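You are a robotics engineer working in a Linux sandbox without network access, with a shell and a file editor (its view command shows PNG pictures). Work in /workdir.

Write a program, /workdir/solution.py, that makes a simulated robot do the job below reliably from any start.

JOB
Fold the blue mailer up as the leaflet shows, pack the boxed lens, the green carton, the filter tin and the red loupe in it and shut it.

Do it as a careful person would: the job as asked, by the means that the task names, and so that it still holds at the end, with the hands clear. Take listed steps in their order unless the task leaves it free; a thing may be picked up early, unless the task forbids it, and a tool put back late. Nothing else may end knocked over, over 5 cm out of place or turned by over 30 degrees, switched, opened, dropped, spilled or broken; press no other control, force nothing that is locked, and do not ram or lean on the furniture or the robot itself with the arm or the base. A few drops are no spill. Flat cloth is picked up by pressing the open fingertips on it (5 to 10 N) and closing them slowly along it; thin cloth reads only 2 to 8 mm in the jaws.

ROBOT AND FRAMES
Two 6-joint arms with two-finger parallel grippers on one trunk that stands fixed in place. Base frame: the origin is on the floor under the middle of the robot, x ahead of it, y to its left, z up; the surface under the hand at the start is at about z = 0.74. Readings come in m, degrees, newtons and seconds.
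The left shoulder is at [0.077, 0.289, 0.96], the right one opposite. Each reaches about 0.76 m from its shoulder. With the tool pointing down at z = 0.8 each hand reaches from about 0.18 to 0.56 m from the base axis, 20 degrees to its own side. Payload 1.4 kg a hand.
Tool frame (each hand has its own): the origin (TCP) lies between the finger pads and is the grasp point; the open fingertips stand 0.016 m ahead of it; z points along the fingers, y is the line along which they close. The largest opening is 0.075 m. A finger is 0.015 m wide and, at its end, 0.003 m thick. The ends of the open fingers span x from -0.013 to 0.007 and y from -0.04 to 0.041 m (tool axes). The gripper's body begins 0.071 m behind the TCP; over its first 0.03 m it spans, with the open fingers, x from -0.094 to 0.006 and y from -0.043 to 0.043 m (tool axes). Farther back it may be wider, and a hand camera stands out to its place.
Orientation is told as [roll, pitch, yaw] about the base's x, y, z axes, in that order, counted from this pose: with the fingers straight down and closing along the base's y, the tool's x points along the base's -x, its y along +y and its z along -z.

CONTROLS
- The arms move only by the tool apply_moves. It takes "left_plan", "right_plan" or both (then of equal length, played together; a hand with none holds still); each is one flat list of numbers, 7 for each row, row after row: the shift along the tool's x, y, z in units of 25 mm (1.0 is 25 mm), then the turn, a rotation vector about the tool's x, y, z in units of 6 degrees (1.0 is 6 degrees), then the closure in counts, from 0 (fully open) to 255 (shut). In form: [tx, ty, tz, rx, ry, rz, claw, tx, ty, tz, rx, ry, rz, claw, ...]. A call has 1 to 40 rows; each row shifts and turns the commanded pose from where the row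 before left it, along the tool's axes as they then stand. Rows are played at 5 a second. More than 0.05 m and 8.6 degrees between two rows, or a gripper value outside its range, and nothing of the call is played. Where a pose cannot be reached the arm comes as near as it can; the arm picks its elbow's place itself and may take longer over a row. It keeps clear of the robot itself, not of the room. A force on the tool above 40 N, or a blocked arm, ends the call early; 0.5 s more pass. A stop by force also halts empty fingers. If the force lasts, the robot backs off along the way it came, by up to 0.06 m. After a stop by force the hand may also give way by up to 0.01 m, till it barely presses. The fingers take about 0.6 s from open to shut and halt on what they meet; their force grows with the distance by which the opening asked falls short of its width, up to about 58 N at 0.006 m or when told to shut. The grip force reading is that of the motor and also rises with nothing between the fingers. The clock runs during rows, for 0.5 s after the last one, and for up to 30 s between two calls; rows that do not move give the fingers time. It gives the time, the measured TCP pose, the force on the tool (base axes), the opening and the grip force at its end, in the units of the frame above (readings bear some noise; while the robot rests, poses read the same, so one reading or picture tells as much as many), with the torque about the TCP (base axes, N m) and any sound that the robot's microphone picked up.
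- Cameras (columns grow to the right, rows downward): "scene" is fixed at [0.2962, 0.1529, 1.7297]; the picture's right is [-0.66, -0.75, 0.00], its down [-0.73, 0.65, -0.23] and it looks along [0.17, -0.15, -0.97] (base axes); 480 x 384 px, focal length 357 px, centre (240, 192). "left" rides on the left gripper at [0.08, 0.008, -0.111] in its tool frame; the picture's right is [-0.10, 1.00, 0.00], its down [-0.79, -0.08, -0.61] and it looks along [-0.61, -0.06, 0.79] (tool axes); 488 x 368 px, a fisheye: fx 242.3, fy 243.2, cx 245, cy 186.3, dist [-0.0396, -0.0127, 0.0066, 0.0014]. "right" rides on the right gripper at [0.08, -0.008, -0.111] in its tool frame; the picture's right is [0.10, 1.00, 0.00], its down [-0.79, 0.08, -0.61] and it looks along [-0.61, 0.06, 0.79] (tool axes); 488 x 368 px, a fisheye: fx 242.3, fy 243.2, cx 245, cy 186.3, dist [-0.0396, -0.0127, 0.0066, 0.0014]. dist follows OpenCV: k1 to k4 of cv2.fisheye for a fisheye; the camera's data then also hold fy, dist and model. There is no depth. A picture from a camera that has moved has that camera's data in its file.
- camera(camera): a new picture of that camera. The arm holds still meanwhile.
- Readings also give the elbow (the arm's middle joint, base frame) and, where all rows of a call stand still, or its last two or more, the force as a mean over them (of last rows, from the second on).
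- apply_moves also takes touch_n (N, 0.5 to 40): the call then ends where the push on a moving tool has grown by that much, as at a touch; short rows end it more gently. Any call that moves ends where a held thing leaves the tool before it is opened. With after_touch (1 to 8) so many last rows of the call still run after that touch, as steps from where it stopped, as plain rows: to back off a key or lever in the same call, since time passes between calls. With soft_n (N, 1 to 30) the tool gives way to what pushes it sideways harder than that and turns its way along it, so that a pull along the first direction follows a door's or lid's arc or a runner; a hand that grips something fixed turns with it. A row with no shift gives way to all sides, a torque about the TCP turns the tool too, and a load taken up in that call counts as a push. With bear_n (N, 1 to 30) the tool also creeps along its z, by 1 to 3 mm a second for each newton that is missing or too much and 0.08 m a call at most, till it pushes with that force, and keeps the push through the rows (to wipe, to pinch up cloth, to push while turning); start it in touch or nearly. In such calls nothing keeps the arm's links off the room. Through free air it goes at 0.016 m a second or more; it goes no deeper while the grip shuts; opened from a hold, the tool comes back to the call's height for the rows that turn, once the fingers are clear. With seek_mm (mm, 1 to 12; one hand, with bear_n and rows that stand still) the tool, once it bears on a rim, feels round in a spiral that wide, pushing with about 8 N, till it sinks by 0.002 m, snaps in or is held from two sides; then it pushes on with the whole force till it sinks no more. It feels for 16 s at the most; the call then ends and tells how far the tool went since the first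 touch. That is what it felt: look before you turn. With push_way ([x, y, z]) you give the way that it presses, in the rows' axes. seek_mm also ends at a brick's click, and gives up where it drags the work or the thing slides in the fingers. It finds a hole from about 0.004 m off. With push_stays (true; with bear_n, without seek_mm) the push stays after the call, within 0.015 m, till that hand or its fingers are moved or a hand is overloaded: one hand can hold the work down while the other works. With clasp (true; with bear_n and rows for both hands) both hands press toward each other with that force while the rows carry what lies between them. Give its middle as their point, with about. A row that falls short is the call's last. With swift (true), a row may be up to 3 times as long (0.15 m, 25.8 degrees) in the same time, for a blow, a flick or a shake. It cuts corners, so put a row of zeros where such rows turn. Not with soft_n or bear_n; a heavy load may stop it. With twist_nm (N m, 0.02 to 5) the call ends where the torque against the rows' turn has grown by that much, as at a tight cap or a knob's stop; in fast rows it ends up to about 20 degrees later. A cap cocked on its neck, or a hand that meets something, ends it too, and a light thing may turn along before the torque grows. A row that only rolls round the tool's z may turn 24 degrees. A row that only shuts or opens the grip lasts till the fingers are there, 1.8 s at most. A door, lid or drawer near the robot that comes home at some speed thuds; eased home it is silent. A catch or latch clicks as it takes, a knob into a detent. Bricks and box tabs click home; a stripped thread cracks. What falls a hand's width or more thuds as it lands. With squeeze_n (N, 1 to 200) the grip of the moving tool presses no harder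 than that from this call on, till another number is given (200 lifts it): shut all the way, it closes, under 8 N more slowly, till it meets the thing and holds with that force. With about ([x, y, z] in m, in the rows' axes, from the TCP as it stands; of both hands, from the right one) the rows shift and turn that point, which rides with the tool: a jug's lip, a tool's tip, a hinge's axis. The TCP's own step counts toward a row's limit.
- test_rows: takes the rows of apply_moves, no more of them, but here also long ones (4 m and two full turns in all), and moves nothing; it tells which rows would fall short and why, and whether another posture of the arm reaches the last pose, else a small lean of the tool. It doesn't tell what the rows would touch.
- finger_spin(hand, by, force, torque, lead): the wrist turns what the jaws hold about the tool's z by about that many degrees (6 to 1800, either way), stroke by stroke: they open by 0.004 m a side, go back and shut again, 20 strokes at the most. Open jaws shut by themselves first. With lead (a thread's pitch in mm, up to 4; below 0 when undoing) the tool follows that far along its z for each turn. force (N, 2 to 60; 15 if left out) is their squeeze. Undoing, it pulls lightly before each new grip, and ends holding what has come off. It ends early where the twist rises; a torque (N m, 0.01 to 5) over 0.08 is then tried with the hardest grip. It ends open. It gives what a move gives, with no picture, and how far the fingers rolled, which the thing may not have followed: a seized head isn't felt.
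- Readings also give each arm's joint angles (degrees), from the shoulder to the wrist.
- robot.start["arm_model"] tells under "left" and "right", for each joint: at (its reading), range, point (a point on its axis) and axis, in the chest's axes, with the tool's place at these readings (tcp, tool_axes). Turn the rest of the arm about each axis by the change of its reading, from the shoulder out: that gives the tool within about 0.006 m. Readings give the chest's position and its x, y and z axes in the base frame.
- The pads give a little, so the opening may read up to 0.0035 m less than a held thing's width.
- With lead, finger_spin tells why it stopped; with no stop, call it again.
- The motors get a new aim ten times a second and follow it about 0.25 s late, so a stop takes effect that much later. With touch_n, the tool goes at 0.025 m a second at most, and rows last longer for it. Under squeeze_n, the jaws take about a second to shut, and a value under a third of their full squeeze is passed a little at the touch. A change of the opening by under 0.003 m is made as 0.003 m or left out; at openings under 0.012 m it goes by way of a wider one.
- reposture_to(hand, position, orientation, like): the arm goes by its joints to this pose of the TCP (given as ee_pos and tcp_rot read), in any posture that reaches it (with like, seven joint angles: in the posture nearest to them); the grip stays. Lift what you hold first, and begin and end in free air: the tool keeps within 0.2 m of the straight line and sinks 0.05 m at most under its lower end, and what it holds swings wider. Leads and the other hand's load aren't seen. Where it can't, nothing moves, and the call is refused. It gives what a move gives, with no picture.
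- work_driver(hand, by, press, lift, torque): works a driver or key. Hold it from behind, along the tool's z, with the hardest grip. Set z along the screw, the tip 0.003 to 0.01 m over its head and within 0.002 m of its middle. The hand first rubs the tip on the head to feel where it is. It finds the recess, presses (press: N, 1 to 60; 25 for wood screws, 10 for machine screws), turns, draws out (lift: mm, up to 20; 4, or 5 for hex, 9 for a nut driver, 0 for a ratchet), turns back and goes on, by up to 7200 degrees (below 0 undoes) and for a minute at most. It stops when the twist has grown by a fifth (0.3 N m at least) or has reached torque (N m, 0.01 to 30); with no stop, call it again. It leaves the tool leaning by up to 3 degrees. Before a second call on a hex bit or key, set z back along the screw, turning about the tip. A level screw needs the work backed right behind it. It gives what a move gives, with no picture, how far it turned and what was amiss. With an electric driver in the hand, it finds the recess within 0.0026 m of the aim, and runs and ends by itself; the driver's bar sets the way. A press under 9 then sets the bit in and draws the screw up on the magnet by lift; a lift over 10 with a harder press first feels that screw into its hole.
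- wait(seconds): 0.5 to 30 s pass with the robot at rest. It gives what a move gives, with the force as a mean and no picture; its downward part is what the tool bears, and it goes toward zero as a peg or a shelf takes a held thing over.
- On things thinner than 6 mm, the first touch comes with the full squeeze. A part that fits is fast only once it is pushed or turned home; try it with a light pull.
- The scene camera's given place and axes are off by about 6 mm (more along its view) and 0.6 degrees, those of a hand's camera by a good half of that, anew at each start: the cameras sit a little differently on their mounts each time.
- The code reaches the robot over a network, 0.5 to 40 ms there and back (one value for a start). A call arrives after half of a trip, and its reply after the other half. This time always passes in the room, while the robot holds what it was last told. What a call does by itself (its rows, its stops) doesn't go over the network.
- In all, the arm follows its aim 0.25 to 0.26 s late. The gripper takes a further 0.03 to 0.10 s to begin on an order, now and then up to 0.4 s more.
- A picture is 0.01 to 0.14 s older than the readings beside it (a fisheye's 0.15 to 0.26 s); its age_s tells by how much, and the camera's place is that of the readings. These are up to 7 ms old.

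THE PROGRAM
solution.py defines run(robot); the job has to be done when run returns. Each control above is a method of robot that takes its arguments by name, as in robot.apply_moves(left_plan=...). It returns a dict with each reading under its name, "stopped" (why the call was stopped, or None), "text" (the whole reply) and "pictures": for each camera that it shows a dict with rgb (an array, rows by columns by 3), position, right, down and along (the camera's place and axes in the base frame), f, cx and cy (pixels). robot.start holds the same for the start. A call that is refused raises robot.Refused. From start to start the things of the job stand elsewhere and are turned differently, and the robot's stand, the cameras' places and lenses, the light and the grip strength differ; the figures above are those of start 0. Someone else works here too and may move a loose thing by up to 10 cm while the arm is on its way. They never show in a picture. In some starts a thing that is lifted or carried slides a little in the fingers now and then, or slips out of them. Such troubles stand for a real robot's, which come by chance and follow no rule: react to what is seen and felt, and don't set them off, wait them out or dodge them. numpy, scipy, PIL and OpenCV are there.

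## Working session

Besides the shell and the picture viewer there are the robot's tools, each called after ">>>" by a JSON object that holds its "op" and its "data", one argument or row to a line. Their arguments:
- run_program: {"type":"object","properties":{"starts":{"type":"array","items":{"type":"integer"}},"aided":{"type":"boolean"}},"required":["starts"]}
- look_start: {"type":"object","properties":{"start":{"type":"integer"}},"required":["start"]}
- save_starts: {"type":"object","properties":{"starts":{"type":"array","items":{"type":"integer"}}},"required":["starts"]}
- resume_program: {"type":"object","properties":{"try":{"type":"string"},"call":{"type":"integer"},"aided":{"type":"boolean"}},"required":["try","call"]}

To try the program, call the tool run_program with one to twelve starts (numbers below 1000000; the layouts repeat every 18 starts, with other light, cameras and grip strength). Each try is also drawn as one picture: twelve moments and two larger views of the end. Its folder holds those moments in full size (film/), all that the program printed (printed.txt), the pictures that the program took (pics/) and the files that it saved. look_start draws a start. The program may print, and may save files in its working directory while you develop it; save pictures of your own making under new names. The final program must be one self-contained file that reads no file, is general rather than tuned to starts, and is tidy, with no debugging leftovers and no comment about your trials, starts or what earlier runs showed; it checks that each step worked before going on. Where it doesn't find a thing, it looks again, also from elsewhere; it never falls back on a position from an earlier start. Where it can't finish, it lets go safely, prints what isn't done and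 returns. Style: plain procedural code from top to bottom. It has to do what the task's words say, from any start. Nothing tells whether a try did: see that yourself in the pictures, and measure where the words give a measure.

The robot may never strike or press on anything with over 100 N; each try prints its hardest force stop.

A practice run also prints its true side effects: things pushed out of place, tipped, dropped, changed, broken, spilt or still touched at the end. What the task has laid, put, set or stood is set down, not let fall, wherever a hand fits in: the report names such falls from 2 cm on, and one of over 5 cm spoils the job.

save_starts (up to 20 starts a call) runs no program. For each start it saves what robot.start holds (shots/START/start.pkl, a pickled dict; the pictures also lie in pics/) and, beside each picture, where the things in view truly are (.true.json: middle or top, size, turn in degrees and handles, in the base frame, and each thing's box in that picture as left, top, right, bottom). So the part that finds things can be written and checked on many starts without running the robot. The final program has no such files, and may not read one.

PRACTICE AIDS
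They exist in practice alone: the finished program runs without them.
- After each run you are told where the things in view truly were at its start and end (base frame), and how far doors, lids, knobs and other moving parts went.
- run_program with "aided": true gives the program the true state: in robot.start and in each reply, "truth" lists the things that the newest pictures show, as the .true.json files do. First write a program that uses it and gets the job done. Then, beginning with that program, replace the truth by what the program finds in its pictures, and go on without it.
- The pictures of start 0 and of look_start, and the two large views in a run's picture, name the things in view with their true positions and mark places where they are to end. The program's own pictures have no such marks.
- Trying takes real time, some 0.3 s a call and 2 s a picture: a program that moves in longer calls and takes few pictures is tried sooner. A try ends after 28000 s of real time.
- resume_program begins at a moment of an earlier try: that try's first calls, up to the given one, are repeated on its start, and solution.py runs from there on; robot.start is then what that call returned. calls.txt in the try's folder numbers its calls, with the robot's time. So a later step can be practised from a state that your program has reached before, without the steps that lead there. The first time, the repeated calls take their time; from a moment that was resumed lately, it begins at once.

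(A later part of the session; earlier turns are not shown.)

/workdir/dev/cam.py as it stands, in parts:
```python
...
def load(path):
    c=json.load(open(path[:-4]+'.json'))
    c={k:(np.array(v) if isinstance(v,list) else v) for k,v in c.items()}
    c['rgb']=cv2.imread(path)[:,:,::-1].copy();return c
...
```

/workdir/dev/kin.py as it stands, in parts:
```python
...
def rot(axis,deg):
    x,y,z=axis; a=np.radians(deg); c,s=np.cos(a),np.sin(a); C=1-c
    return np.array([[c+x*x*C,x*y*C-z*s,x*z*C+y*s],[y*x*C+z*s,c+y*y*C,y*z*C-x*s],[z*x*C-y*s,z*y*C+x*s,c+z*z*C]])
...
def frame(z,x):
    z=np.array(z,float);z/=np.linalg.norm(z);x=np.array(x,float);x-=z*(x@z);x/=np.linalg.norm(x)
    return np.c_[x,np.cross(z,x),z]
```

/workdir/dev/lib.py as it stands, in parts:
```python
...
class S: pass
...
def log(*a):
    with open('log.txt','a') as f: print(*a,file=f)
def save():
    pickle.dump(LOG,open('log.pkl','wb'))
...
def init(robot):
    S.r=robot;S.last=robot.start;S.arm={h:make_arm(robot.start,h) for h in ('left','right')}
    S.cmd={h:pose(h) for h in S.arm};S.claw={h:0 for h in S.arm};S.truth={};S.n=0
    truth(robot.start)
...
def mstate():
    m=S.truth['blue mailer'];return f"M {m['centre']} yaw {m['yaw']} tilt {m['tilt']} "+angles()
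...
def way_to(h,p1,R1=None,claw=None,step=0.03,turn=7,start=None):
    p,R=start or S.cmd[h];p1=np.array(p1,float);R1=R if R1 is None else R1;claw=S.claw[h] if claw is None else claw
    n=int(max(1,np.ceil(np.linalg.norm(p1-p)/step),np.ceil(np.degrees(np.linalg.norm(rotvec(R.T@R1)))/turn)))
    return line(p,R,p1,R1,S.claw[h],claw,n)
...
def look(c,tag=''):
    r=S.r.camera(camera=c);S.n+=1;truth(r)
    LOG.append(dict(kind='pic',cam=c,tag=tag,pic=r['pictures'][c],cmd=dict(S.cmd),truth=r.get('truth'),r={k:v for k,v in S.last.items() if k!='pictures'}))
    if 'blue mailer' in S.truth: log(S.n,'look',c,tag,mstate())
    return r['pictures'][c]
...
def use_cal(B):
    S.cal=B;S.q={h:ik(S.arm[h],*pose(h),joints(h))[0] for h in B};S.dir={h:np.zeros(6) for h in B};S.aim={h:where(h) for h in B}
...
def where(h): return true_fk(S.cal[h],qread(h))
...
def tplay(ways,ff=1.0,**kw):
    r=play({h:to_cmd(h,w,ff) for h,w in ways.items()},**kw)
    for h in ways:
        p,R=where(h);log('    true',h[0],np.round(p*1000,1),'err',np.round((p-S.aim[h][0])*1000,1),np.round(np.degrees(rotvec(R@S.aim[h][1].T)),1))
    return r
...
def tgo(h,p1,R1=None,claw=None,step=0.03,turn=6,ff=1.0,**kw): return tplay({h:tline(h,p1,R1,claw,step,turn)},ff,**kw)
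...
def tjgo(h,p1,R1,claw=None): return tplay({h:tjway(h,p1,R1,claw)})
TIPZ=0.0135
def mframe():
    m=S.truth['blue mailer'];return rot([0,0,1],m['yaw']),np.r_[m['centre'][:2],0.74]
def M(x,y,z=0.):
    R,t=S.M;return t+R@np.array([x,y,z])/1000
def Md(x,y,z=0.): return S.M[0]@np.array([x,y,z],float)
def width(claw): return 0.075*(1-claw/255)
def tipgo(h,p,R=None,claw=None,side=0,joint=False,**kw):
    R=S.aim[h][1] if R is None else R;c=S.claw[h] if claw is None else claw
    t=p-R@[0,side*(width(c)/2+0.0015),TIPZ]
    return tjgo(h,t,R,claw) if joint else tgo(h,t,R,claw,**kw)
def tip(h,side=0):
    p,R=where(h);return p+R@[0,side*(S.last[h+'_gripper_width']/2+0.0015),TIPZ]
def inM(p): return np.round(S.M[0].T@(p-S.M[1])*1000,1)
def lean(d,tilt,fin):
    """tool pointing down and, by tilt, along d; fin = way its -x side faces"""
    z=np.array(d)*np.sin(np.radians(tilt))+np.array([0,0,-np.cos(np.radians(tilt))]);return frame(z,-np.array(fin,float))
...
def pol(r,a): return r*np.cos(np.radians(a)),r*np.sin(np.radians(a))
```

```bash
cd /workdir; cat dev/kin.py dev/cam.py dev/model.py dev/vis0.py dev/cal.py; cat solution.py
```

```text
import numpy as np
from scipy.spatial.transform import Rotation as Rot
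R0=np.diag([-1.,1,-1])
def rpy(r,p,y): return Rot.from_euler('xyz',[r,p,y],degrees=True).as_matrix()@R0
def to_rpy(R): return Rot.from_matrix(R@R0).as_euler('xyz',degrees=True)
def rot(axis,deg):
    x,y,z=axis; a=np.radians(deg); c,s=np.cos(a),np.sin(a); C=1-c
    return np.array([[c+x*x*C,x*y*C-z*s,x*z*C+y*s],[y*x*C+z*s,c+y*y*C,y*z*C-x*s],[z*x*C-y*s,z*y*C+x*s,c+z*z*C]])
def rotvec(R): return Rot.from_matrix(R).as_rotvec()
J6=[0,1,3,4,5,6]
def make_arm(start,h):
    m=start['arm_model'][h]; c=np.array(start['chest position'])
    ax=np.array(m['axis'])[J6]; ax/=np.linalg.norm(ax,axis=1)[:,None]
    return dict(at=np.array(m['at'])[J6],rng=np.array(m['range'])[J6],pt=np.array(m['point'])[J6]+c,ax=ax,tcp=np.array(m['tcp'])+c,R=Rot.from_matrix(np.array(m['tool_axes']).T).as_matrix())
def fk(A,q,full=False):
    R=np.eye(3);t=np.zeros(3);P=[];X=[]
    for i in range(6):
        P.append(R@A['pt'][i]+t);X.append(R@A['ax'][i])
        r=rot(A['ax'][i],q[i]-A['at'][i])
        t=t+R@(A['pt'][i]-r@A['pt'][i]);R=R@r
    p=R@A['tcp']+t;R=R@A['R']
    if not full: return p,R
    P=np.array(P);X=np.array(X)
    return p,R,np.vstack([np.cross(X,p-P).T,X.T]),P
def ik(A,p,R,q0=None,it=40):
    if q0 is None:
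        az=np.degrees(np.arctan2(*(p-0.19*R[:,2]-A['pt'][0])[1::-1]))
        a0=np.degrees(np.arctan2(*(A['pt'][3]-A['pt'][0])[1::-1]))
        q0=np.array([A['at'][0]+(az-a0)*A['ax'][0][2],45,90,40,90,0.])
        _,Q=fk(A,q0); w=Q.T@R[:,0]; q0[5]=np.clip(np.degrees(np.arctan2(w[1],w[0]))*np.sign(A['ax'][5]@A['R'][:,2]),-117,117)
    q=np.array(q0,float)
    for k in range(it):
        pp,RR,J,_=fk(A,q,True)
        e=np.r_[p-pp,rotvec(R@RR.T)*0.2];J[3:]*=0.2
        if np.linalg.norm(e)<2e-5: break
        dq=np.degrees(np.linalg.solve(J.T@J+1e-5*np.eye(6),J.T@e))
        q=np.clip(q+dq*min(1,25/np.abs(dq).max()),A['rng'][:,0],A['rng'][:,1])
    return q,np.linalg.norm(e)
def margin(A,q): return np.minimum(q-A['rng'][:,0],A['rng'][:,1]-q).min()
def frame(z,x):
    z=np.array(z,float);z/=np.linalg.norm(z);x=np.array(x,float);x-=z*(x@z);x/=np.linalg.norm(x)
    return np.c_[x,np.cross(z,x),z]
import numpy as np,cv2,json
def load(path):
    c=json.load(open(path[:-4]+'.json'))
    c={k:(np.array(v) if isinstance(v,list) else v) for k,v in c.items()}
    c['rgb']=cv2.imread(path)[:,:,::-1].copy();return c
def axes(c):
    u,_,v=np.linalg.svd(np.c_[c['right'],c['down'],c['along']]);return u@v
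def lens(c,v):
    if c.get('model')=='fisheye':
        r=np.hypot(v[...,0],v[...,1])+1e-12;t=np.arctan2(r,v[...,2]);k=c['dist'];t2=t*t
        d=t*(1+t2*(k[0]+t2*(k[1]+t2*(k[2]+t2*k[3]))))/r
        return np.stack([c['cx']+c['f']*d*v[...,0],c['cy']+c['fy']*d*v[...,1]],-1)
    return np.stack([c['cx']+c['f']*v[...,0]/v[...,2],c['cy']+c['f']*v[...,1]/v[...,2]],-1)
def proj(c,P): return lens(c,(np.asarray(P)-c['position'])@axes(c))
def unlens(c,uv):
    uv=np.asarray(uv,float)
    x=(uv[...,0]-c['cx'])/c['f'];y=(uv[...,1]-c['cy'])/c.get('fy',c['f'])
    if c.get('model')=='fisheye':
        d=np.hypot(x,y)+1e-12;t=d.copy();k=c['dist']
        for _ in range(8):
            t2=t*t;t=d/(1+t2*(k[0]+t2*(k[1]+t2*(k[2]+t2*k[3]))))
        return np.stack([np.sin(t)*x/d,np.sin(t)*y/d,np.cos(t)],-1)
    v=np.stack([x,y,np.ones_like(x)],-1);return v/np.linalg.norm(v,axis=-1,keepdims=True)
def ray(c,uv): return unlens(c,uv)@axes(c).T
def warp(c,P):
    uv=proj(c,P).astype(np.float32);return cv2.remap(c['rgb'],uv[...,0],uv[...,1],cv2.INTER_CUBIC)
import numpy as np
from kin import rot
# name: (parent, pivot, axis, outline) in mm; x to the right, y to the lid, flat
def _arc(cx,cy,r,a0,a1,n): return [(cx+r*np.cos(a),cy+r*np.sin(a)) for a in np.radians(np.linspace(a0,a1,n))]
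PAN={'base':(None,(0,0),(1,0),[(-93,-59),(93,-59),(93,59),(-93,59)]),
 'front':('base',(0,-59),(-1,0),[(-90,-117)]+_arc(0,-117,10.5,180,0,7)+[(90,-117),(90,-59),(-90,-59)]),
 'back':('base',(0,59),(1,0),[(-90,59),(90,59),(90,117),(-90,117)]),
 'lid':('back',(0,117),(1,0),[(-83,117),(83,117),(83,232),(-83,232)]),
 'tuck':('lid',(0,232),(1,0),[(-78,232),(78,232)]+_arc(58,263,20,0,90,5)+_arc(-58,263,20,90,180,5))}
for s,n in ((1,'R'),(-1,'L')):
    m=lambda pts:[(s*x,y) for x,y in pts][::s]
    PAN['fear'+n]=('front',(s*90,0),(0,-s),m([(90,-116),(121,-113),(145,-99),(145,-62),(90,-61)]))
    PAN['bear'+n]=('back',(s*90,0),(0,-s),m([(90,61),(145,62),(145,99),(121,113),(90,116)]))
    PAN['outer'+n]=('base',(s*93,0),(0,-s),m([(93,-59.5),(151.5,-59.5),(151.5,59.5),(93,59.5)]))
    PAN['top'+n]=('outer'+n,(s*151.5,0),(0,-s),m([(151.5,-57),(158,-57),(158,57),(151.5,57)]))
    PAN['inner'+n]=('top'+n,(s*158,0),(0,-s),m([(158,-56),(215,-54),(215,54),(158,56)]))
    PAN['wing'+n]=('lid',(s*82,0),(0,-s),m([(82,120),(95,123),(110,134),(122,150),(131,167),(131,209),(82,225)]))
TRUE={'front':'front wall','back':'back wall','lid':'lid','tuck':'tuck flap'}
for n,w in (('R','right'),('L','left')):
    TRUE.update({'fear'+n:w+' front ear','bear'+n:w+' back ear','outer'+n:w+' outer wall','top'+n:w+' wall top','inner'+n:w+' inner wall','wing'+n:w+' lid wing'})
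def frames(ang):
    F={}
    for n,(par,pv,ax,_) in PAN.items():
        if par is None: F[n]=(np.eye(3),np.zeros(3));continue
        R,t=F[par];r=rot([*ax,0],ang.get(n,0));p=np.array([*pv,0])/1000
        F[n]=(R@r,t+R@(p-r@p))
    return F
def flat_edges(step=4.):
    import cv2
    P=[];N=[]
    polys=[np.array(v[3],np.float32) for v in PAN.values()]
    for poly in polys:
        for a,b in zip(poly,np.roll(poly,-1,0)):
            L=np.linalg.norm(b-a);k=max(1,int(L/step));t=(b-a)/L;n=np.array([t[1],-t[0]])
            for i in range(k):
                p=a+(b-a)*(i+.5)/k
                if all(cv2.pointPolygonTest(q,tuple(map(float,p+n*d)),False)<0 for q in polys for d in (1.5,4,7)): P.append(p);N.append(n)
    return np.c_[np.array(P)/1000,np.zeros(len(P))],np.c_[np.array(N),np.zeros(len(P))]
import numpy as np,cv2
from cam import *
from model import *
from kin import *
from scipy.ndimage import map_coordinates
EP,EN=flat_edges()
def blueness(c):
    im=cv2.GaussianBlur(c['rgb'].astype(np.float32),(0,0),0.7)
    return (im[...,2]-im[...,0])/(im.sum(-1)+30),im.mean(-1)
def fit_cam(c,Rm,tm,show=None):
    """camera pose given the flat blank at Rm,tm"""
    b,g=blueness(c);R=axes(c);t=c['position'].copy()
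    P=EP@Rm.T+tm;N=EN@Rm.T
    im=cv2.GaussianBlur(c['rgb'].astype(np.float32),(0,0),0.7)
    for rng in (30,30,20,12,8,5,3,3):
        uv=lens(c,(P-t)@R);T=np.cross(N,Rm[:,2]);tt=lens(c,(P+T*1e-3-t)@R)-uv
        n=np.c_[tt[:,1],-tt[:,0]];n/=np.linalg.norm(n,axis=1)[:,None]
        n*=np.sign(((lens(c,(P+N*1e-3-t)@R)-uv)*n).sum(1))[:,None]
        s=np.arange(-rng-3,rng+3.01,0.5);Q=uv[:,None]+s[None,:,None]*n[:,None]
        B=map_coordinates(b,[Q[...,1],Q[...,0]],order=1,cval=np.nan);G=map_coordinates(g,[Q[...,1],Q[...,0]],order=1)
        D=np.nan_to_num(B[:,:-12]-B[:,12:])*(G[:,12:]>0.95*G[:,:-12])*(G[:,12:]>55)
        D=D*np.exp(-0.5*(s[6:-6]/(rng*1.2))**2)
        k=D.argmax(1);ok=D.max(1)>0.06
        off=np.zeros(len(P))
        for i in np.nonzero(ok)[0]:
            col=np.stack([map_coordinates(im[...,ch],[Q[i,k[i]:k[i]+13,1],Q[i,k[i]:k[i]+13,0]],order=1) for ch in range(3)],1)
            d=col[-1]-col[0];a=np.clip((col-col[0])@d/(d@d+1e-6),0,1)
            off[i]=s[k[i]]+0.5*((1-a).sum()-0.5)
        tgt=uv+off[:,None]*n
        for it in range(4):
            def res(d):
                R2=Rot.from_rotvec(d[:3]).as_matrix()@R
                return ((lens(c,(P[ok]-t-d[3:])@R2)-tgt[ok])*n[ok]).sum(1)
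            r=res(np.zeros(6));J=np.stack([(res(np.eye(6)[j]*1e-5)-r)/1e-5 for j in range(6)],1)
            w=1/(1+(r/max(0.5,rng/4))**2)
            H=J.T@(J*w[:,None])+np.diag([1/.05**2]*3+[1/.01**2]*3)*(rng/6)**2
            d=-np.linalg.solve(H,J.T@(w*r));R=Rot.from_rotvec(d[:3]).as_matrix()@R;t=t+d[3:]
    if show is not None:
        o=cv2.resize(c['rgb'][:,:,::-1],None,fx=2,fy=2)
        for p,k in zip(lens(c,(P-t)@R),ok): cv2.circle(o,tuple(np.round((p+.25)*2).astype(int)),1,(0,255,0) if k else (0,0,255),-1)
        show.append(o)
    return R,t,int((np.abs(r)<1).sum()),float(np.median(np.abs(r))),H
def true_pose(truth):
    A=[];B=[]
    for n,w in TRUE.items():
        t=truth.get(w)
        piv={'front':(0,-59),'back':(0,59),'lid':(0,117.3),'tuck':(0,232),'fear':(90,-88.3),'bear':(90,88.3),'outer':(93,0),'top':(151.5,0),'inner':(158,0),'wing':(82,173)}[n.rstrip('LR')]
        if t: A.append([piv[0]*(-1 if n[-1]=='L' else 1)/1000,piv[1]/1000]);B.append(t['pivot'][:2])
    A.append([0,0]);B.append(truth['blue mailer']['centre'][:2])
    A=np.array(A);B=np.array(B);a=A-A.mean(0);b=B-B.mean(0)
    yaw=np.degrees(np.arctan2((a[:,0]*b[:,1]-a[:,1]*b[:,0]).sum(),(a*b).sum()));R=rot([0,0,1],yaw)
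    return R,np.r_[B.mean(0)-R[:2,:2]@A.mean(0),0.7415]
import numpy as np
from kin import *
from scipy.optimize import least_squares
NP=60
PRI=np.r_[[2.]*6,[0.5]*3,[0.25]*15,[3.]*3,[1.]*15,[0.1,0.15,0.15,0.5,0.5,0.5],[0.4]*3,[3.]*3,[0.3]*3,[1.0]*3]
def grav(A,q):
    p,R,J,P=fk(A,q,True)
    pts=[(P[1]+P[2])/2,(P[2]+P[3])/2,P[4],p-0.11*R[:,2]-0.04*R[:,0]];g=np.zeros(6)
    for c,m,f in zip(pts,[1.0,0.9,0.4,0.75],[1,2,3,5]):
        d=c-P[:f+1];g[:f+1]+=-9.81*m*(d[:,1]*J[3,:f+1]-d[:,0]*J[4,:f+1])
    return g
def bend(A,x):
    B=dict(A);ax=A['ax']+np.cross(np.radians(x[6:24].reshape(6,3)),A['ax'])
    r=np.cumsum(np.radians(x[6:24].reshape(6,3)),0);B['ax']=np.array([Rot.from_rotvec(r[i]).apply(A['ax'][i]) for i in range(6)])
    pt=A['pt'].copy();d=x[24:42].reshape(6,3)*1e-3;pt[0]+=d[0]
    for i in range(1,6): pt[i]=pt[i-1]+Rot.from_rotvec(r[i-1]).apply(A['pt'][i]-A['pt'][i-1])+d[i]
    B['pt']=pt;B['tcp']=pt[5]+Rot.from_rotvec(r[5]).apply(A['tcp']-A['pt'][5])+A['R']@x[57:60]*1e-3
    B['R']=Rot.from_rotvec(r[5]).as_matrix()@A['R']@Rot.from_rotvec(np.radians(x[54:57])).as_matrix()
    B['off']=x[:6];B['sag']=x[42:48]+[0,0.06,0.06,0.7,0.7,0.7];B['nom']=A
    B['mR']=Rot.from_rotvec(np.radians(x[48:51])).as_matrix();B['mt']=x[51:54]*1e-3
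    return B
def true_fk(B,q,g=None): return fk(B,q+B['off']+B['sag']*(grav(B['nom'],q) if g is None else g))
def true_ik(B,p,R,q0=None):
    C=dict(B);C['rng']=B['rng']+B['off'][:,None]
    qt,e=ik(C,p,R,None if q0 is None else q0+B['off'])
    q=qt-B['off'];q=qt-B['off']-B['sag']*grav(B['nom'],q)
    return q,e
def calibrate(A,E):
    Q=[ik(A,d['p'],d['R'],d['q'])[0] for d in E];G=[grav(A,q) for q in Q]
    def res(x):
        B=bend(A,x);out=[]
        for d,q,g in zip(E,Q,G):
            p,R=true_fk(B,q,g)
            Rc=R@B['mR']@d['R'].T@d['Rn'];tc=p+R@(d['R'].T@(d['tn']-d['p'])+B['mt'])
            a=rotvec(d['Rc']@Rc.T);b=d['tc']-tc+np.cross(a,d['p']-d['tn'])
            out.append(np.r_[np.degrees(a)/0.17,b/0.0007])
        return np.r_[np.ravel(out),x/PRI]
    r=least_squares(res,np.zeros(NP),method='lm',max_nfev=400)
    return bend(A,r.x),r.x,r.fun[:6*len(E)].reshape(-1,6).std(0)*[.17,.17,.17,.7,.7,.7]
import sys;sys.path.insert(0,'/workdir/dev')
from lib import *
def run(robot):
  init(robot);use_cal(pickle.load(open('/workdir/dev/B7.pkl','rb')));S.M=mframe()
  try:
    tipgo('left',M(-70,0,50),lean(Md(1,0),0,Md(-1,0.5)),0,joint=True)
    tipgo('left',M(-70,0,-28),step=0.008)
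    h='right';R=lean(Md(-1,0),22,Md(0,1));y=0;c=255
    def rep(t,pic=0):
        if pic: look(h)
        log('TIP',t,inM(tip(h,1)),S.last[h+'_force'],mstate(),[l for l in S.last['text'].split('\n') if 'sound' in l.lower() or 'click' in l])
    tipgo(h,M(225,y,50),R,c,1,joint=True);look(h)
    tipgo(h,M(225,y,0),side=1,step=0.008)
    tipgo(h,M(201,y,0),side=1,step=0.003);rep('edge')
    for x,z in [(198,25),(188,50),(172,72),(150,90),(125,98),(100,95),(85,85),(70,78),(55,70)]:
        tipgo(h,M(x,y,z),side=1,step=0.003);rep((x,z),z in (25,90,85,70))
    R=lean(Md(-1,0),0,Md(0,1));tipgo(h,M(50,y,68),R,side=1);rep('upright')
    for c in (220,180,140,100): tipgo(h,M(50,y,68),R,c,side=1)
    rep('open',1)
    for x,z,c in [(50,55,100),(52,40,100),(55,25,110),(65,20,150),(75,18,185),(82,18,210),(86,18,230)]:
        tplay({h:tipway(h,[(M(x,y,z),R,c)],1,0.004)});rep((x,z,c),c in (110,185,230))
    tgo(h,S.aim[h][0],R,150);tgo(h,S.aim[h][0]+[0,0,0.08]);rep('off',1)
  finally: save()
```

```bash
cd /workdir; cat runs/013_start7/log.txt | cut -c1-220 | grep TIP; ls runs/013_start7 runs/013_start7/pics; cat shots/7/pics/000_scene.true.json | head -80
```

```text
TIP edge [214.    1.3   1.8] [1.4, -5.5, 6.0] M [0.346, -0.045, 0.741] yaw -90.0 tilt 0  []
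TIP (198, 25) [212.    0.7  20.9] [0.0, -4.4, -0.3] M [0.346, -0.045, 0.741] yaw -90.0 tilt 0 riw=4 row=5 rwt=4 []
TIP (188, 50) [188.5   0.1  49.6] [0.5, -0.3, -0.3] M [0.346, -0.045, 0.741] yaw -90.0 tilt 0  []
TIP (172, 72) [171.8  -1.   71.4] [0.5, 0.3, -1.4] M [0.346, -0.045, 0.741] yaw -90.0 tilt 0  []
TIP (150, 90) [150.2  -1.2  89.1] [0.0, -0.6, -0.3] M [0.346, -0.045, 0.741] yaw -90.0 tilt 0  []
TIP (125, 98) [125.5  -1.8  97.5] [0.1, -0.8, -0.2] M [0.346, -0.045, 0.741] yaw -90.0 tilt 0  []
TIP (100, 95) [100.1  -0.8  92.7] [0.0, -0.1, -0.2] M [0.346, -0.046, 0.741] yaw -90.0 tilt 0  []
TIP (85, 85) [85.7  0.7 83. ] [-0.6, 0.2, -0.4] M [0.346, -0.046, 0.741] yaw -90.0 tilt 0  []
TIP (70, 78) [70.2 -0.7 75.7] [-2.2, -1.0, -0.2] M [0.346, -0.046, 0.741] yaw -90.0 tilt 0  []
TIP (55, 70) [54.1 -0.2 68. ] [-0.7, -0.3, -0.7] M [0.346, -0.046, 0.741] yaw -90.0 tilt 0  []
TIP upright [51.1 -1.  67.1] [-1.0, -1.5, -0.1] M [0.346, -0.046, 0.741] yaw -90.0 tilt 0  []
TIP open [50.9 -0.8 66.7] [0.5, 0.1, -0.6] M [0.346, -0.046, 0.741] yaw -90.0 tilt 0  []
TIP (50, 55, 100) [50.8 -1.2 53.3] [-0.2, -0.6, 0.9] M [0.346, -0.046, 0.741] yaw -90.0 tilt 0  []
TIP (52, 40, 100) [52.1 -1.8 38.3] [-0.2, 0.3, -0.1] M [0.346, -0.046, 0.741] yaw -90.0 tilt 0  []
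TIP (55, 25, 110) [56.3 -1.3 22.9] [0.3, 0.9, 1.4] M [0.346, -0.046, 0.741] yaw -90.0 tilt 0  []
TIP (65, 20, 150) [65.9 -1.4 18.3] [-0.1, 0.3, -0.4] M [0.346, -0.046, 0.741] yaw -90.0 tilt 0  []
TIP (75, 18, 185) [77.7 -2.1 14.8] [0.8, 0.4, -0.7] M [0.346, -0.046, 0.741] yaw -90.0 tilt 0  []
TIP (82, 18, 210) [84.7 -1.4 15.5] [0.7, -0.2, -1.5] M [0.346, -0.046, 0.741] yaw -90.0 tilt 0  []
TIP (86, 18, 230) [87.6 -0.9 16.1] [1.5, 0.7, -0.1] M [0.346, -0.046, 0.741] yaw -90.0 tilt 0  []
TIP off [76.1 -0.  97.8] [-0.4, 0.3, -1.1] M [0.346, -0.046, 0.741] yaw -90.0 tilt 0  []
runs/013_start7:
calls.txt
film
film.png
log.pkl
log.txt
pics
printed.txt
solution.py

runs/013_start7/pics:
000_left.json
000_left.png
000_right.json
000_right.png
000_scene.json
000_scene.png
005_right.json
005_right.png
010_right.json
010_right.png
015_right.json
015_right.png
020_right.json
020_right.png
024_right.json
024_right.png
031_right.json
031_right.png
035_right.json
035_right.png
039_right.json
039_right.png
042_right.json
042_right.png
045_right.json
045_right.png
{"time_s": 0.0, "things": [{"name": "blue mailer", "centre": [0.346, -0.045, 0.741], "size": [0.186, 0.118, 0.003], "yaw": -90.0, "tilt": 0, "foot_top_z": [0.74, 0.743], "box": [204, 188, 292, 282]}, {"name": "boxed lens", "centre": [0.488, 0.225, 0.753], "size": [0.052, 0.036, 0.027], "yaw": 117.0, "tilt": 0, "foot_top_z": [0.74, 0.767], "box": [223, 107, 247, 128]}, {"name": "blue mailer inside", "top": [0.35, -0.045, 0.743], "size": [0.142, 0.091], "yaw": -90.0}, {"name": "green carton", "centre": [0.392, 0.282, 0.751], "size": [0.056, 0.034, 0.022], "yaw": 154.0, "tilt": 0, "foot_top_z": [0.74, 0.762]}, {"name": "filter tin", "centre": [0.4, -0.363, 0.75], "size": [0.045, 0.045, 0.02], "yaw": -111.0, "tilt": 0, "foot_top_z":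 [0.74, 0.76], "box": [342, 330, 366, 353]}, {"name": "red loupe", "centre": [0.481, -0.302, 0.754], "size": [0.038, 0.038, 0.028], "yaw": 150.0, "tilt": 0, "foot_top_z": [0.74, 0.768], "box": [358, 290, 375, 304]}, {"name": "blue mailer right inner wall", "centre": [0.345, -0.232, 0.741], "handles": [[0.345, -0.253, 0.741]], "moves": "turns", "axis": [-1.0, 0.0, 0.0], "pivot": [0.345, -0.203, 0.741], "now": 0.0, "shut_open": [90.0, 0.0]}, {"name": "blue mailer right wall top", "centre": [0.345, -0.2, 0.741], "moves": "turns", "axis": [-1.0, 0.0, 0.0], "pivot": [0.345, -0.197, 0.741], "now": 0.0, "shut_open": [90.0, 0.0]}, {"name": "blue mailer right outer wall", "centre": [0.346, -0.168, 0.741], "moves": "turns", "axis": [-1.0, 0.0, 0.0], "pivot": [0.346, -0.139, 0.741], "now": -0.0, "shut_open": [90.0, 0.0], "box": [248, 253, 305, 298]}, {"name": "blue mailer right back ear", "centre": [0.432, -0.162, 0.741], "handles": [[0.428, -0.183, 0.741]], "moves": "turns", "axis": [-1.0, 0.0, 0.0], "pivot": [0.434, -0.136, 0.741], "now": 0.0, "shut_open": [90.0, 0.0], "box": [292, 244, 319, 270]}, {"name": "blue mailer right front ear", "centre": [0.259, -0.161, 0.741], "handles": [[0.263, -0.182, 0.741]], "moves": "turns", "axis": [-1.0, 0.0, 0.0], "pivot": [0.257, -0.135, 0.741], "now": -0.0, "shut_open": [90.0, 0.0], "box": [226, 281, 251, 306]}, {"name": "blue mailer right lid wing", "centre": [0.521, -0.149, 0.741], "handles": [[0.534, -0.169, 0.741]], "moves": "turns", "axis": [-1.0, 0.0, 0.0], "pivot": [0.519, -0.128, 0.741], "now": 0.0, "shut_open": [90.0, 0.0]}, {"name": "blue mailer left front ear", "centre": [0.26, 0.071, 0.741], "handles": [[0.264, 0.092, 0.741]], "moves": "turns", "axis": [1.0, 0.0, 0.0], "pivot": [0.258, 0.045, 0.741], "now": -0.0, "shut_open": [90.0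, 0.0], "box": [178, 198, 203, 227]}, {"name": "blue mailer left outer wall", "centre": [0.347, 0.077, 0.741], "moves": "turns", "axis": [1.0, 0.0, 0.0], "pivot": [0.347, 0.048, 0.741], "now": -0.0, "shut_open": [90.0, 0.0], "box": [191, 169, 246, 214]}, {"name": "blue mailer left wall top", "centre": [0.347, 0.11, 0.741], "moves": "turns", "axis": [1.0, 0.0, 0.0], "pivot": [0.347, 0.106, 0.741], "now": 0.0, "shut_open": [90.0, 0.0], "box": [191, 168, 232, 193]}, {"name": "blue mailer back wall", "centre": [0.434, -0.046, 0.741], "moves": "turns", "axis": [0.0, -1.0, 0.0], "pivot": [0.405, -0.046, 0.741], "now": -0.0, "shut_open": [90.0, 0.0], "box": [247, 177, 309, 252]}]}
```

View /workdir/start0/pics/000_scene.png

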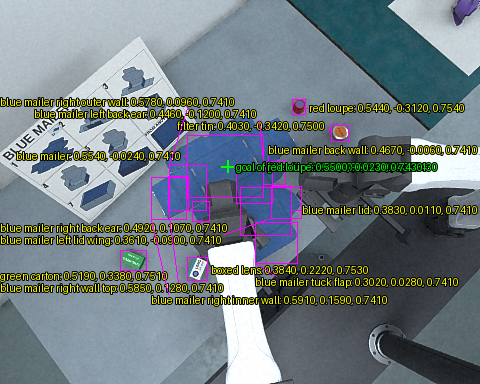

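View /workdir/runs/013_start7/film.png

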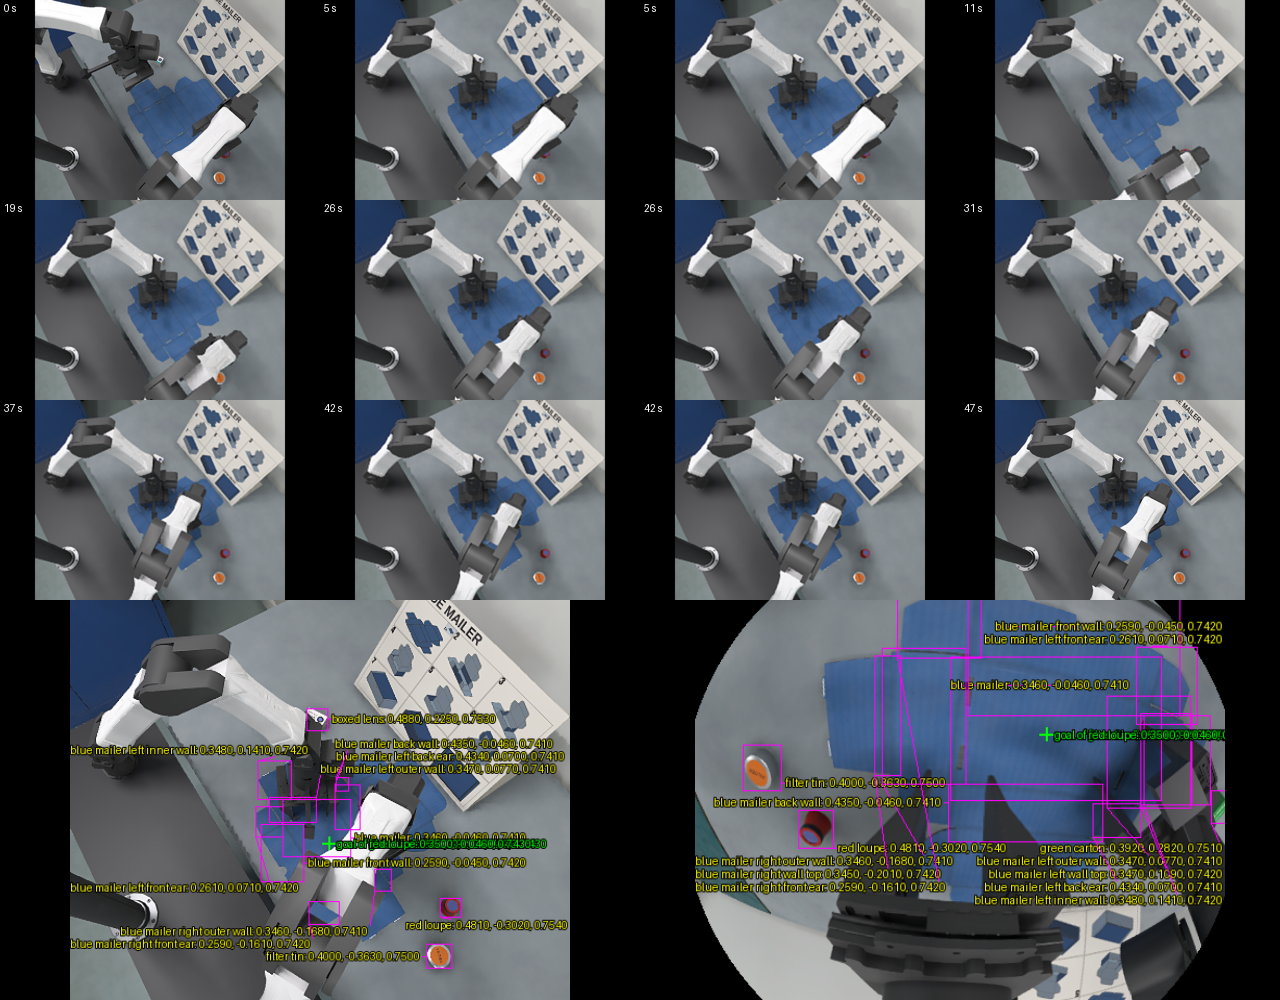

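```bash
cd /workdir; cat > solution.py <<'E'
import sys;sys.path.insert(0,'/workdir/dev')
from lib import *
def curl(a):
    a=np.radians(a);return 93+58.5*np.cos(a)+6.5*np.cos(2*a)+57*np.cos(3*a),58.5*np.sin(a)+6.5*np.sin(2*a)+57*np.sin(3*a)
def run(robot):
  init(robot);use_cal(pickle.load(open('/workdir/dev/B7.pkl','rb')));S.M=mframe()
  try:
    tipgo('left',M(-70,0,50),lean(Md(1,0),0,Md(-1,0.5)),0,joint=True)
    tipgo('left',M(-70,0,-28),step=0.008)
    h='right';R=lean(Md(-1,0),8,Md(0,1));y=0;c=120
    sd=1 if R[:,1]@Md(1,0)>0 else -1
    def rep(t,pic=0):
        if pic: look(h)
        log('TIP',t,inM(tip(h,sd)),S.last[h+'_force'],mstate(),[l for l in S.last['text'].split('\n') if 'sound' in l.lower() or 'click' in l])
    tipgo(h,M(225,y,50),R,c,sd,joint=True);look(h)
    tipgo(h,M(225,y,0),side=sd,step=0.008)
    tipgo(h,M(202,y,0),side=sd,step=0.003);rep('edge')
    for x,z in [(202,8),(203,16),(203,24),(201,32),(198,40),(192,50),(184,60),(172,70),(158,78),(140,84),(120,86),(100,84),(80,78),(60,70)]:
        tipgo(h,M(x,y,z),side=sd,step=0.003);rep((x,z),z in (24,78,86,70))
    tgo(h,S.aim[h][0]+[0,0,0.08]);rep('off',1)
  finally: save()
E
```

```text
(no output)
```

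>>> {"op": "run_program", "data": {
  "starts": [7],
  "aided": true
}}

```text
start 7: the program ran to its end; ended at 34 s after 28 calls; force stops 0; side effects: mailer is still touched; mailer left side is still touched; picture: runs/014_start7/film.png
truly, at the start (base frame, m): blue mailer middle [0.346, -0.045, 0.741], turned -90.0 degrees; boxed lens middle [0.488, 0.225, 0.753], turned 117.0 degrees; blue mailer inside top [0.35, -0.045, 0.743], turned -90.0 degrees; green carton middle [0.392, 0.282, 0.751], turned 154.0 degrees; filter tin middle [0.4, -0.363, 0.75], turned -111.0 degrees; red loupe middle [0.481, -0.302, 0.754], turned 150.0 degrees; blue mailer right inner wall middle [0.345, -0.232, 0.741], turned to 0.0 degrees (shut 90.0, open 0.0); blue mailer right wall top middle [0.345, -0.2, 0.741], turned to 0.0 degrees (shut 90.0, open 0.0); blue mailer right outer wall middle [0.346, -0.168, 0.741], turned to -0.0 degrees (shut 90.0, open 0.0); blue mailer right back ear middle [0.432, -0.162, 0.741], turned to 0.0 degrees (shut 90.0, open 0.0); blue mailer right front ear middle [0.259, -0.161, 0.741], turned to -0.0 degrees (shut 90.0, open 0.0); blue mailer right lid wing middle [0.521, -0.149, 0.741], turned to 0.0 degrees (shut 90.0, open 0.0); blue mailer left front ear middle [0.26, 0.071, 0.741], turned to -0.0 degrees (shut 90.0, open 0.0); blue mailer left outer wall middle [0.347, 0.077, 0.741], turned to -0.0 degrees (shut 90.0, open 0.0); blue mailer left wall top middle [0.347, 0.11, 0.741], turned to 0.0 degrees (shut 90.0, open 0.0); blue mailer back wall middle [0.434, -0.046, 0.741], turned to -0.0 degrees (shut 90.0, open 0.0)
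truly, at the end (base frame, m): blue mailer middle [0.346, -0.046, 0.741], turned -90.0 degrees; boxed lens middle [0.488, 0.225, 0.753], turned 117.0 degrees; blue mailer inside top [0.35, -0.046, 0.743], turned -90.0 degrees; green carton middle [0.392, 0.282, 0.751], turned 154.0 degrees; filter tin middle [0.4, -0.363, 0.75], turned -111.0 degrees; red loupe middle [0.481, -0.302, 0.754], turned 150.0 degrees; blue mailer left outer wall middle [0.347, 0.077, 0.742], turned to 0.0 degrees (shut 90.0, open 0.0); blue mailer left wall top middle [0.347, 0.109, 0.742], turned to -0.0 degrees (shut 90.0, open 0.0); blue mailer left back ear middle [0.434, 0.07, 0.742], turned to 0.0 degrees (shut 90.0, open 0.0); blue mailer left front ear middle [0.26, 0.071, 0.742], turned to 0.0 degrees (shut 90.0, open 0.0); blue mailer front wall middle [0.259, -0.045, 0.742], turned to -0.0 degrees (shut 90.0, open 0.0); blue mailer back wall middle [0.435, -0.046, 0.742], turned to 0.0 degrees (shut 90.0, open 0.0); blue mailer left inner wall middle [0.347, 0.141, 0.742], turned to -0.0 degrees (shut 90.0, open 0.0); blue mailer left lid wing middle [0.523, 0.057, 0.742], turned to 0.0 degrees (shut 90.0, open 0.0); blue mailer right outer wall middle [0.346, -0.168, 0.742], turned to 0.4 degrees (shut 90.0, open 0.0); blue mailer lid middle [0.521, -0.047, 0.742], turned to -0.0 degrees (shut 90.0, open 0.0)
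truly, parts that move: blue mailer right inner wall turns from 90 (shut) to 0 (open) degrees: 0 at the start, -0.4 to 6.8 on the way, -0.4 at the end; blue mailer right wall top turns from 90 (shut) to 0 (open) degrees: 0 at the start, -0.4 to 7.6 on the way, -0.4 at the end; blue mailer right outer wall turns from 90 (shut) to 0 (open) degrees: -0 at the start, -0 to 11.3 on the way, 0.4 at the end; blue mailer right back ear turns from 90 (shut) to 0 (open) degrees: 0 at the start, 0 to 0 on the way, 0 at the end; blue mailer right front ear turns from 90 (shut) to 0 (open) degrees: -0 at the start, -0 to -0 on the way, -0 at the end; blue mailer right lid wing turns from 90 (shut) to 0 (open) degrees: 0 at the start, 0 to 0 on the way, 0 at the end; blue mailer left front ear turns from 90 (shut) to 0 (open) degrees: -0 at the start, -0 to -0 on the way, 0 at the end; blue mailer left outer wall turns from 90 (shut) to 0 (open) degrees: -0 at the start, -0 to -0 on the way, 0 at the end
```

```bash
cd /workdir; grep TIP runs/014_start7/log.txt | cut -c1-200
```

```text
TIP edge [215.   -1.    0.6] [-0.4, -4.3, 2.9] M [0.346, -0.045, 0.741] yaw -90.0 tilt 0  []
TIP (202, 8) [214.7  -0.5   8.7] [0.2, -2.4, -1.3] M [0.346, -0.045, 0.741] yaw -90.0 tilt 0 riw=1 row=2 rwt=1 []
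TIP (203, 16) [214.5  -0.7  15.8] [-0.5, -2.0, -1.0] M [0.346, -0.045, 0.741] yaw -90.0 tilt 0 riw=2 row=5 rwt=2 []
TIP (203, 24) [213.3  -0.5  23.4] [-0.2, -1.1, -1.2] M [0.346, -0.045, 0.741] yaw -90.0 tilt 0 riw=3 row=7 rwt=4 []
TIP (201, 32) [211.   -0.6  31.5] [1.3, -2.5, -0.4] M [0.346, -0.045, 0.741] yaw -90.0 tilt 0 riw=5 row=9 rwt=6 []
TIP (198, 40) [208.5  -0.7  39.5] [-0.5, -1.9, -0.6] M [0.346, -0.045, 0.741] yaw -90.0 tilt 0 riw=7 row=11 rwt=8 []
TIP (192, 50) [193.7  -1.9  50.4] [0.2, 0.6, -0.3] M [0.346, -0.045, 0.741] yaw -90.0 tilt 0  []
TIP (184, 60) [186.2  -2.2  59.1] [-0.4, -0.3, -1.4] M [0.346, -0.045, 0.741] yaw -90.0 tilt 0  []
TIP (172, 70) [174.3  -0.9  69.8] [1.0, -0.8, 0.0] M [0.346, -0.045, 0.741] yaw -90.0 tilt 0  []
TIP (158, 78) [159.7  -0.6  78.5] [-0.3, -0.2, -0.1] M [0.346, -0.045, 0.741] yaw -90.0 tilt 0  []
TIP (140, 84) [141.5  -2.6  83.3] [-0.2, 0.0, 0.4] M [0.346, -0.045, 0.741] yaw -90.0 tilt 0  []
TIP (120, 86) [122.3  -1.7  85.7] [-1.3, -0.2, -0.2] M [0.346, -0.046, 0.741] yaw -90.0 tilt 0  []
TIP (100, 84) [102.5  -1.9  83.6] [-1.4, 0.0, 0.7] M [0.346, -0.046, 0.741] yaw -90.0 tilt 0  []
TIP (80, 78) [81.3 -1.3 77.6] [-0.8, -0.6, 1.0] M [0.346, -0.046, 0.741] yaw -90.0 tilt 0  []
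TIP (60, 70) [62.2 -0.5 69.1] [-1.1, -0.3, 0.5] M [0.346, -0.046, 0.741] yaw -90.0 tilt 0  []
TIP off [ 63.2  -2.4 152.3] [-0.3, -0.9, -0.9] M [0.346, -0.046, 0.741] yaw -90.0 tilt 0  []
```

```bash
cd /workdir; cat >> dev/lib.py <<'E'
# ---- second layer: tip at tool (TIPX, side*w/2, TIPZ)
TIPX=0.004
def hand(fin,pitch=0,d=(0,0,0),roll=0):
    fin=np.array(fin,float);fin/=np.linalg.norm(fin)
    R=frame([0,0,-1],-fin)@rot([0,1,0],-pitch)
    s=np.sign(R[:,1]@np.array(d,float))
    return rot(fin,-s*roll*np.sign(np.cross(fin,[0,0,-1])@R[:,1])*-1)@R if roll else R
def sideof(R,d): return 1 if R[:,1]@np.array(d,float)>0 else -1
def toff(c,side): return np.array([TIPX,side*width(c)/2,TIPZ])
def fway(h,pts,side=0,step=0.004,turn=5):
    way=[];cur=S.aim[h]
    for p,R,c in pts:
        t=p-R@toff(c,side);way+=way_to(h,t,R,c,step,turn,cur);cur=(t,R)
    return way
def fgo(h,p,R=None,c=None,side=0,step=0.02,joint=False,**kw):
    R=S.aim[h][1] if R is None else R;c=S.claw[h] if c is None else c
    if joint: return tjgo(h,p-R@toff(c,side),R,c)
    return tplay({h:fway(h,[(p,R,c)],side,step)},**kw)
def ftip(h,side=0):
    p,R=where(h);return p+R@[TIPX,side*S.last[h+'_gripper_width']/2,TIPZ]
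def rep(h,side,t='',pic=None):
    if pic: look(pic)
    log('TIP',t,inM(ftip(h,side)),'F',np.round(S.M[0].T@S.last[h+'_force'],1),mstate(),*[l for l in S.last['text'].split('\n') if 'sound' in l.lower() or 'click' in l])
E
cat > /tmp/t.py <<'E'
import sys;sys.path.insert(0,'/workdir/dev')
from lib import *
print(hand([1,0,0],20)[:,2],hand([1,0,0],0,[0,1,0],10)[:,2],hand([1,0,0],0,[0,-1,0],10)[:,2],hand([0,1,0],20,[1,0,0],10)[:,2])
E
python3 /tmp/t.py
cat > solution.py <<'E'
import sys;sys.path.insert(0,'/workdir/dev')
from lib import *
def run(robot):
  init(robot);use_cal(pickle.load(open('/workdir/dev/B7.pkl','rb')));S.M=mframe()
  try:
    fgo('left',M(-60,30,50),hand(Md(0,1),15,Md(1,0),0),0,joint=True)
    fgo('left',M(-60,30,-28),step=0.008)
    h='right';R=hand(Md(-1,0),25,Md(0,1),8);x=65;c=150;sd=sideof(R,Md(0,-1))
    def at(r,a): u,z=pol(r,a);return M(x,-59-u,z)
    fgo(h,M(x,-128,50),R,c,sd,joint=True);look(h)
    fgo(h,M(x,-126,-5),side=sd,step=0.008)
    fgo(h,M(x,-92,-4),side=sd,step=0.004);rep(h,sd,'edge')
    for a in (10,20,30,40,50):
        u,z=pol(58,a);v,w=pol(25,a-20)
        fgo(h,M(x,-59-u+v,z-w),side=sd,step=0.003);rep(h,sd,a,h if a==30 else None)
    fgo(h,at(75,50),side=sd,step=0.01);rep(h,sd,'free',h)
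  finally: save()
E
```

```text
[ 0.342  0.    -0.94 ] [ 0.     0.174 -0.985] [ 0.    -0.174 -0.985] [ 0.163  0.342 -0.925]
```

>>> {"op": "run_program", "data": {
  "starts": [7],
  "aided": true
}}

```text
start 7: the program crashed; ended at 9 s after 3 calls; force stops 0; side effects: mailer is still touched; mailer left side is still touched; picture: runs/015_start7/film.png
truly, at the start (base frame, m): blue mailer middle [0.346, -0.045, 0.741], turned -90.0 degrees; boxed lens middle [0.488, 0.225, 0.753], turned 117.0 degrees; blue mailer inside top [0.35, -0.045, 0.743], turned -90.0 degrees; green carton middle [0.392, 0.282, 0.751], turned 154.0 degrees; filter tin middle [0.4, -0.363, 0.75], turned -111.0 degrees; red loupe middle [0.481, -0.302, 0.754], turned 150.0 degrees; blue mailer right inner wall middle [0.345, -0.232, 0.741], turned to 0.0 degrees (shut 90.0, open 0.0); blue mailer right wall top middle [0.345, -0.2, 0.741], turned to 0.0 degrees (shut 90.0, open 0.0); blue mailer right outer wall middle [0.346, -0.168, 0.741], turned to -0.0 degrees (shut 90.0, open 0.0); blue mailer right back ear middle [0.432, -0.162, 0.741], turned to 0.0 degrees (shut 90.0, open 0.0); blue mailer right front ear middle [0.259, -0.161, 0.741], turned to -0.0 degrees (shut 90.0, open 0.0); blue mailer right lid wing middle [0.521, -0.149, 0.741], turned to 0.0 degrees (shut 90.0, open 0.0); blue mailer left front ear middle [0.26, 0.071, 0.741], turned to -0.0 degrees (shut 90.0, open 0.0); blue mailer left outer wall middle [0.347, 0.077, 0.741], turned to -0.0 degrees (shut 90.0, open 0.0); blue mailer left wall top middle [0.347, 0.11, 0.741], turned to 0.0 degrees (shut 90.0, open 0.0); blue mailer back wall middle [0.434, -0.046, 0.741], turned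 to -0.0 degrees (shut 90.0, open 0.0)
truly, at the end (base frame, m): blue mailer middle [0.346, -0.045, 0.741], turned -90.0 degrees; boxed lens middle [0.488, 0.225, 0.753], turned 117.0 degrees; blue mailer inside top [0.35, -0.045, 0.743], turned -90.0 degrees; green carton middle [0.392, 0.282, 0.751], turned 154.0 degrees; filter tin middle [0.4, -0.363, 0.75], turned -111.0 degrees; red loupe middle [0.481, -0.302, 0.754], turned 150.0 degrees; blue mailer left outer wall middle [0.347, 0.077, 0.741], turned to -0.0 degrees (shut 90.0, open 0.0); blue mailer left back ear middle [0.433, 0.07, 0.741], turned to 0.0 degrees (shut 90.0, open 0.0); blue mailer right front ear middle [0.259, -0.161, 0.742], turned to -0.0 degrees (shut 90.0, open 0.0); blue mailer back wall middle [0.434, -0.046, 0.741], turned to 0.0 degrees (shut 90.0, open 0.0); blue mailer left wall top middle [0.347, 0.11, 0.741], turned to 0.0 degrees (shut 90.0, open 0.0); blue mailer front wall middle [0.258, -0.045, 0.742], turned to 0.0 degrees (shut 90.0, open 0.0); blue mailer left front ear middle [0.26, 0.071, 0.741], turned to 0.0 degrees (shut 90.0, open 0.0); blue mailer left inner wall middle [0.347, 0.141, 0.741], turned to 0.0 degrees (shut 90.0, open 0.0); blue mailer right outer wall middle [0.346, -0.168, 0.741], turned to 0.0 degrees (shut 90.0, open 0.0); blue mailer right wall top middle [0.345, -0.2, 0.742], turned to -0.0 degrees (shut 90.0, open 0.0)
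truly, parts that move: blue mailer right inner wall turns from 90 (shut) to 0 (open) degrees: 0 at the start, 0 to 0 on the way, 0 at the end; blue mailer right wall top turns from 90 (shut) to 0 (open) degrees: 0 at the start, 0 to 0 on the way, -0 at the end; blue mailer right outer wall turns from 90 (shut) to 0 (open) degrees: -0 at the start, -0 to -0 on the way, 0 at the end; blue mailer right back ear turns from 90 (shut) to 0 (open) degrees: 0 at the start, 0 to 0 on the way, 0 at the end; blue mailer right front ear turns from 90 (shut) to 0 (open) degrees: -0 at the start, -0 to -0 on the way, -0 at the end; blue mailer right lid wing turns from 90 (shut) to 0 (open) degrees: 0 at the start, 0 to 0 on the way, 0 at the end; blue mailer left front ear turns from 90 (shut) to 0 (open) degrees: -0 at the start, -0 to -0 on the way, 0 at the end; blue mailer left outer wall turns from 90 (shut) to 0 (open) degrees: -0 at the start, -0 to -0 on the way, -0 at the end
Traceback (most recent call last):
  File "solution.py", line 10, in run
    fgo(h,M(x,-128,50),R,c,sd,joint=True);look(h)
    ~~~^^^^^^^^^^^^^^^^^^^^^^^^^^^^^^^^^^
  File "/workdir/dev/lib.py", line 139, in fgo
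    if joint: return tjgo(h,p-R@toff(c,side),R,c)
                     ~~~~^^^^^^^^^^^^^^^^^^^^^^^^
  File "/workdir/dev/lib.py", line 96, in tjgo
    def tjgo(h,p1,R1,claw=None): return tplay({h:tjway(h,p1,R1,claw)})
                                        ~~~~~^^^^^^^^^^^^^^^^^^^^^^^^^
  File "/workdir/dev/lib.py", line 82, in tplay
    r=play({h:to_cmd(h,w,ff) for h,w in ways.items()},**kw)
  File "/workdir/dev/lib.py", line 41, in play
    if 'out of reach' in S.last['text']: raise RuntimeError([l for l in S.last['text'].split('\n') if 'reach' in l])
                                         ^^^^^^^^^^^^^^^^^^^^^^^^^^^^^^^^^^^^^^^^^^^^^^^^^^^^^^^^^^^^^^^^^^^^^^^^^^^
RuntimeError: ["right hand out of reach, approached as far as the arm can: row 16 (row 16: the arm would meet the robot's body; short by 0.01 m and 4.0 degrees)"]
```

```bash
cd /workdir; grep TIP runs/015_start7/log.txt | cut -c1-200
```

```text
(no output)
```

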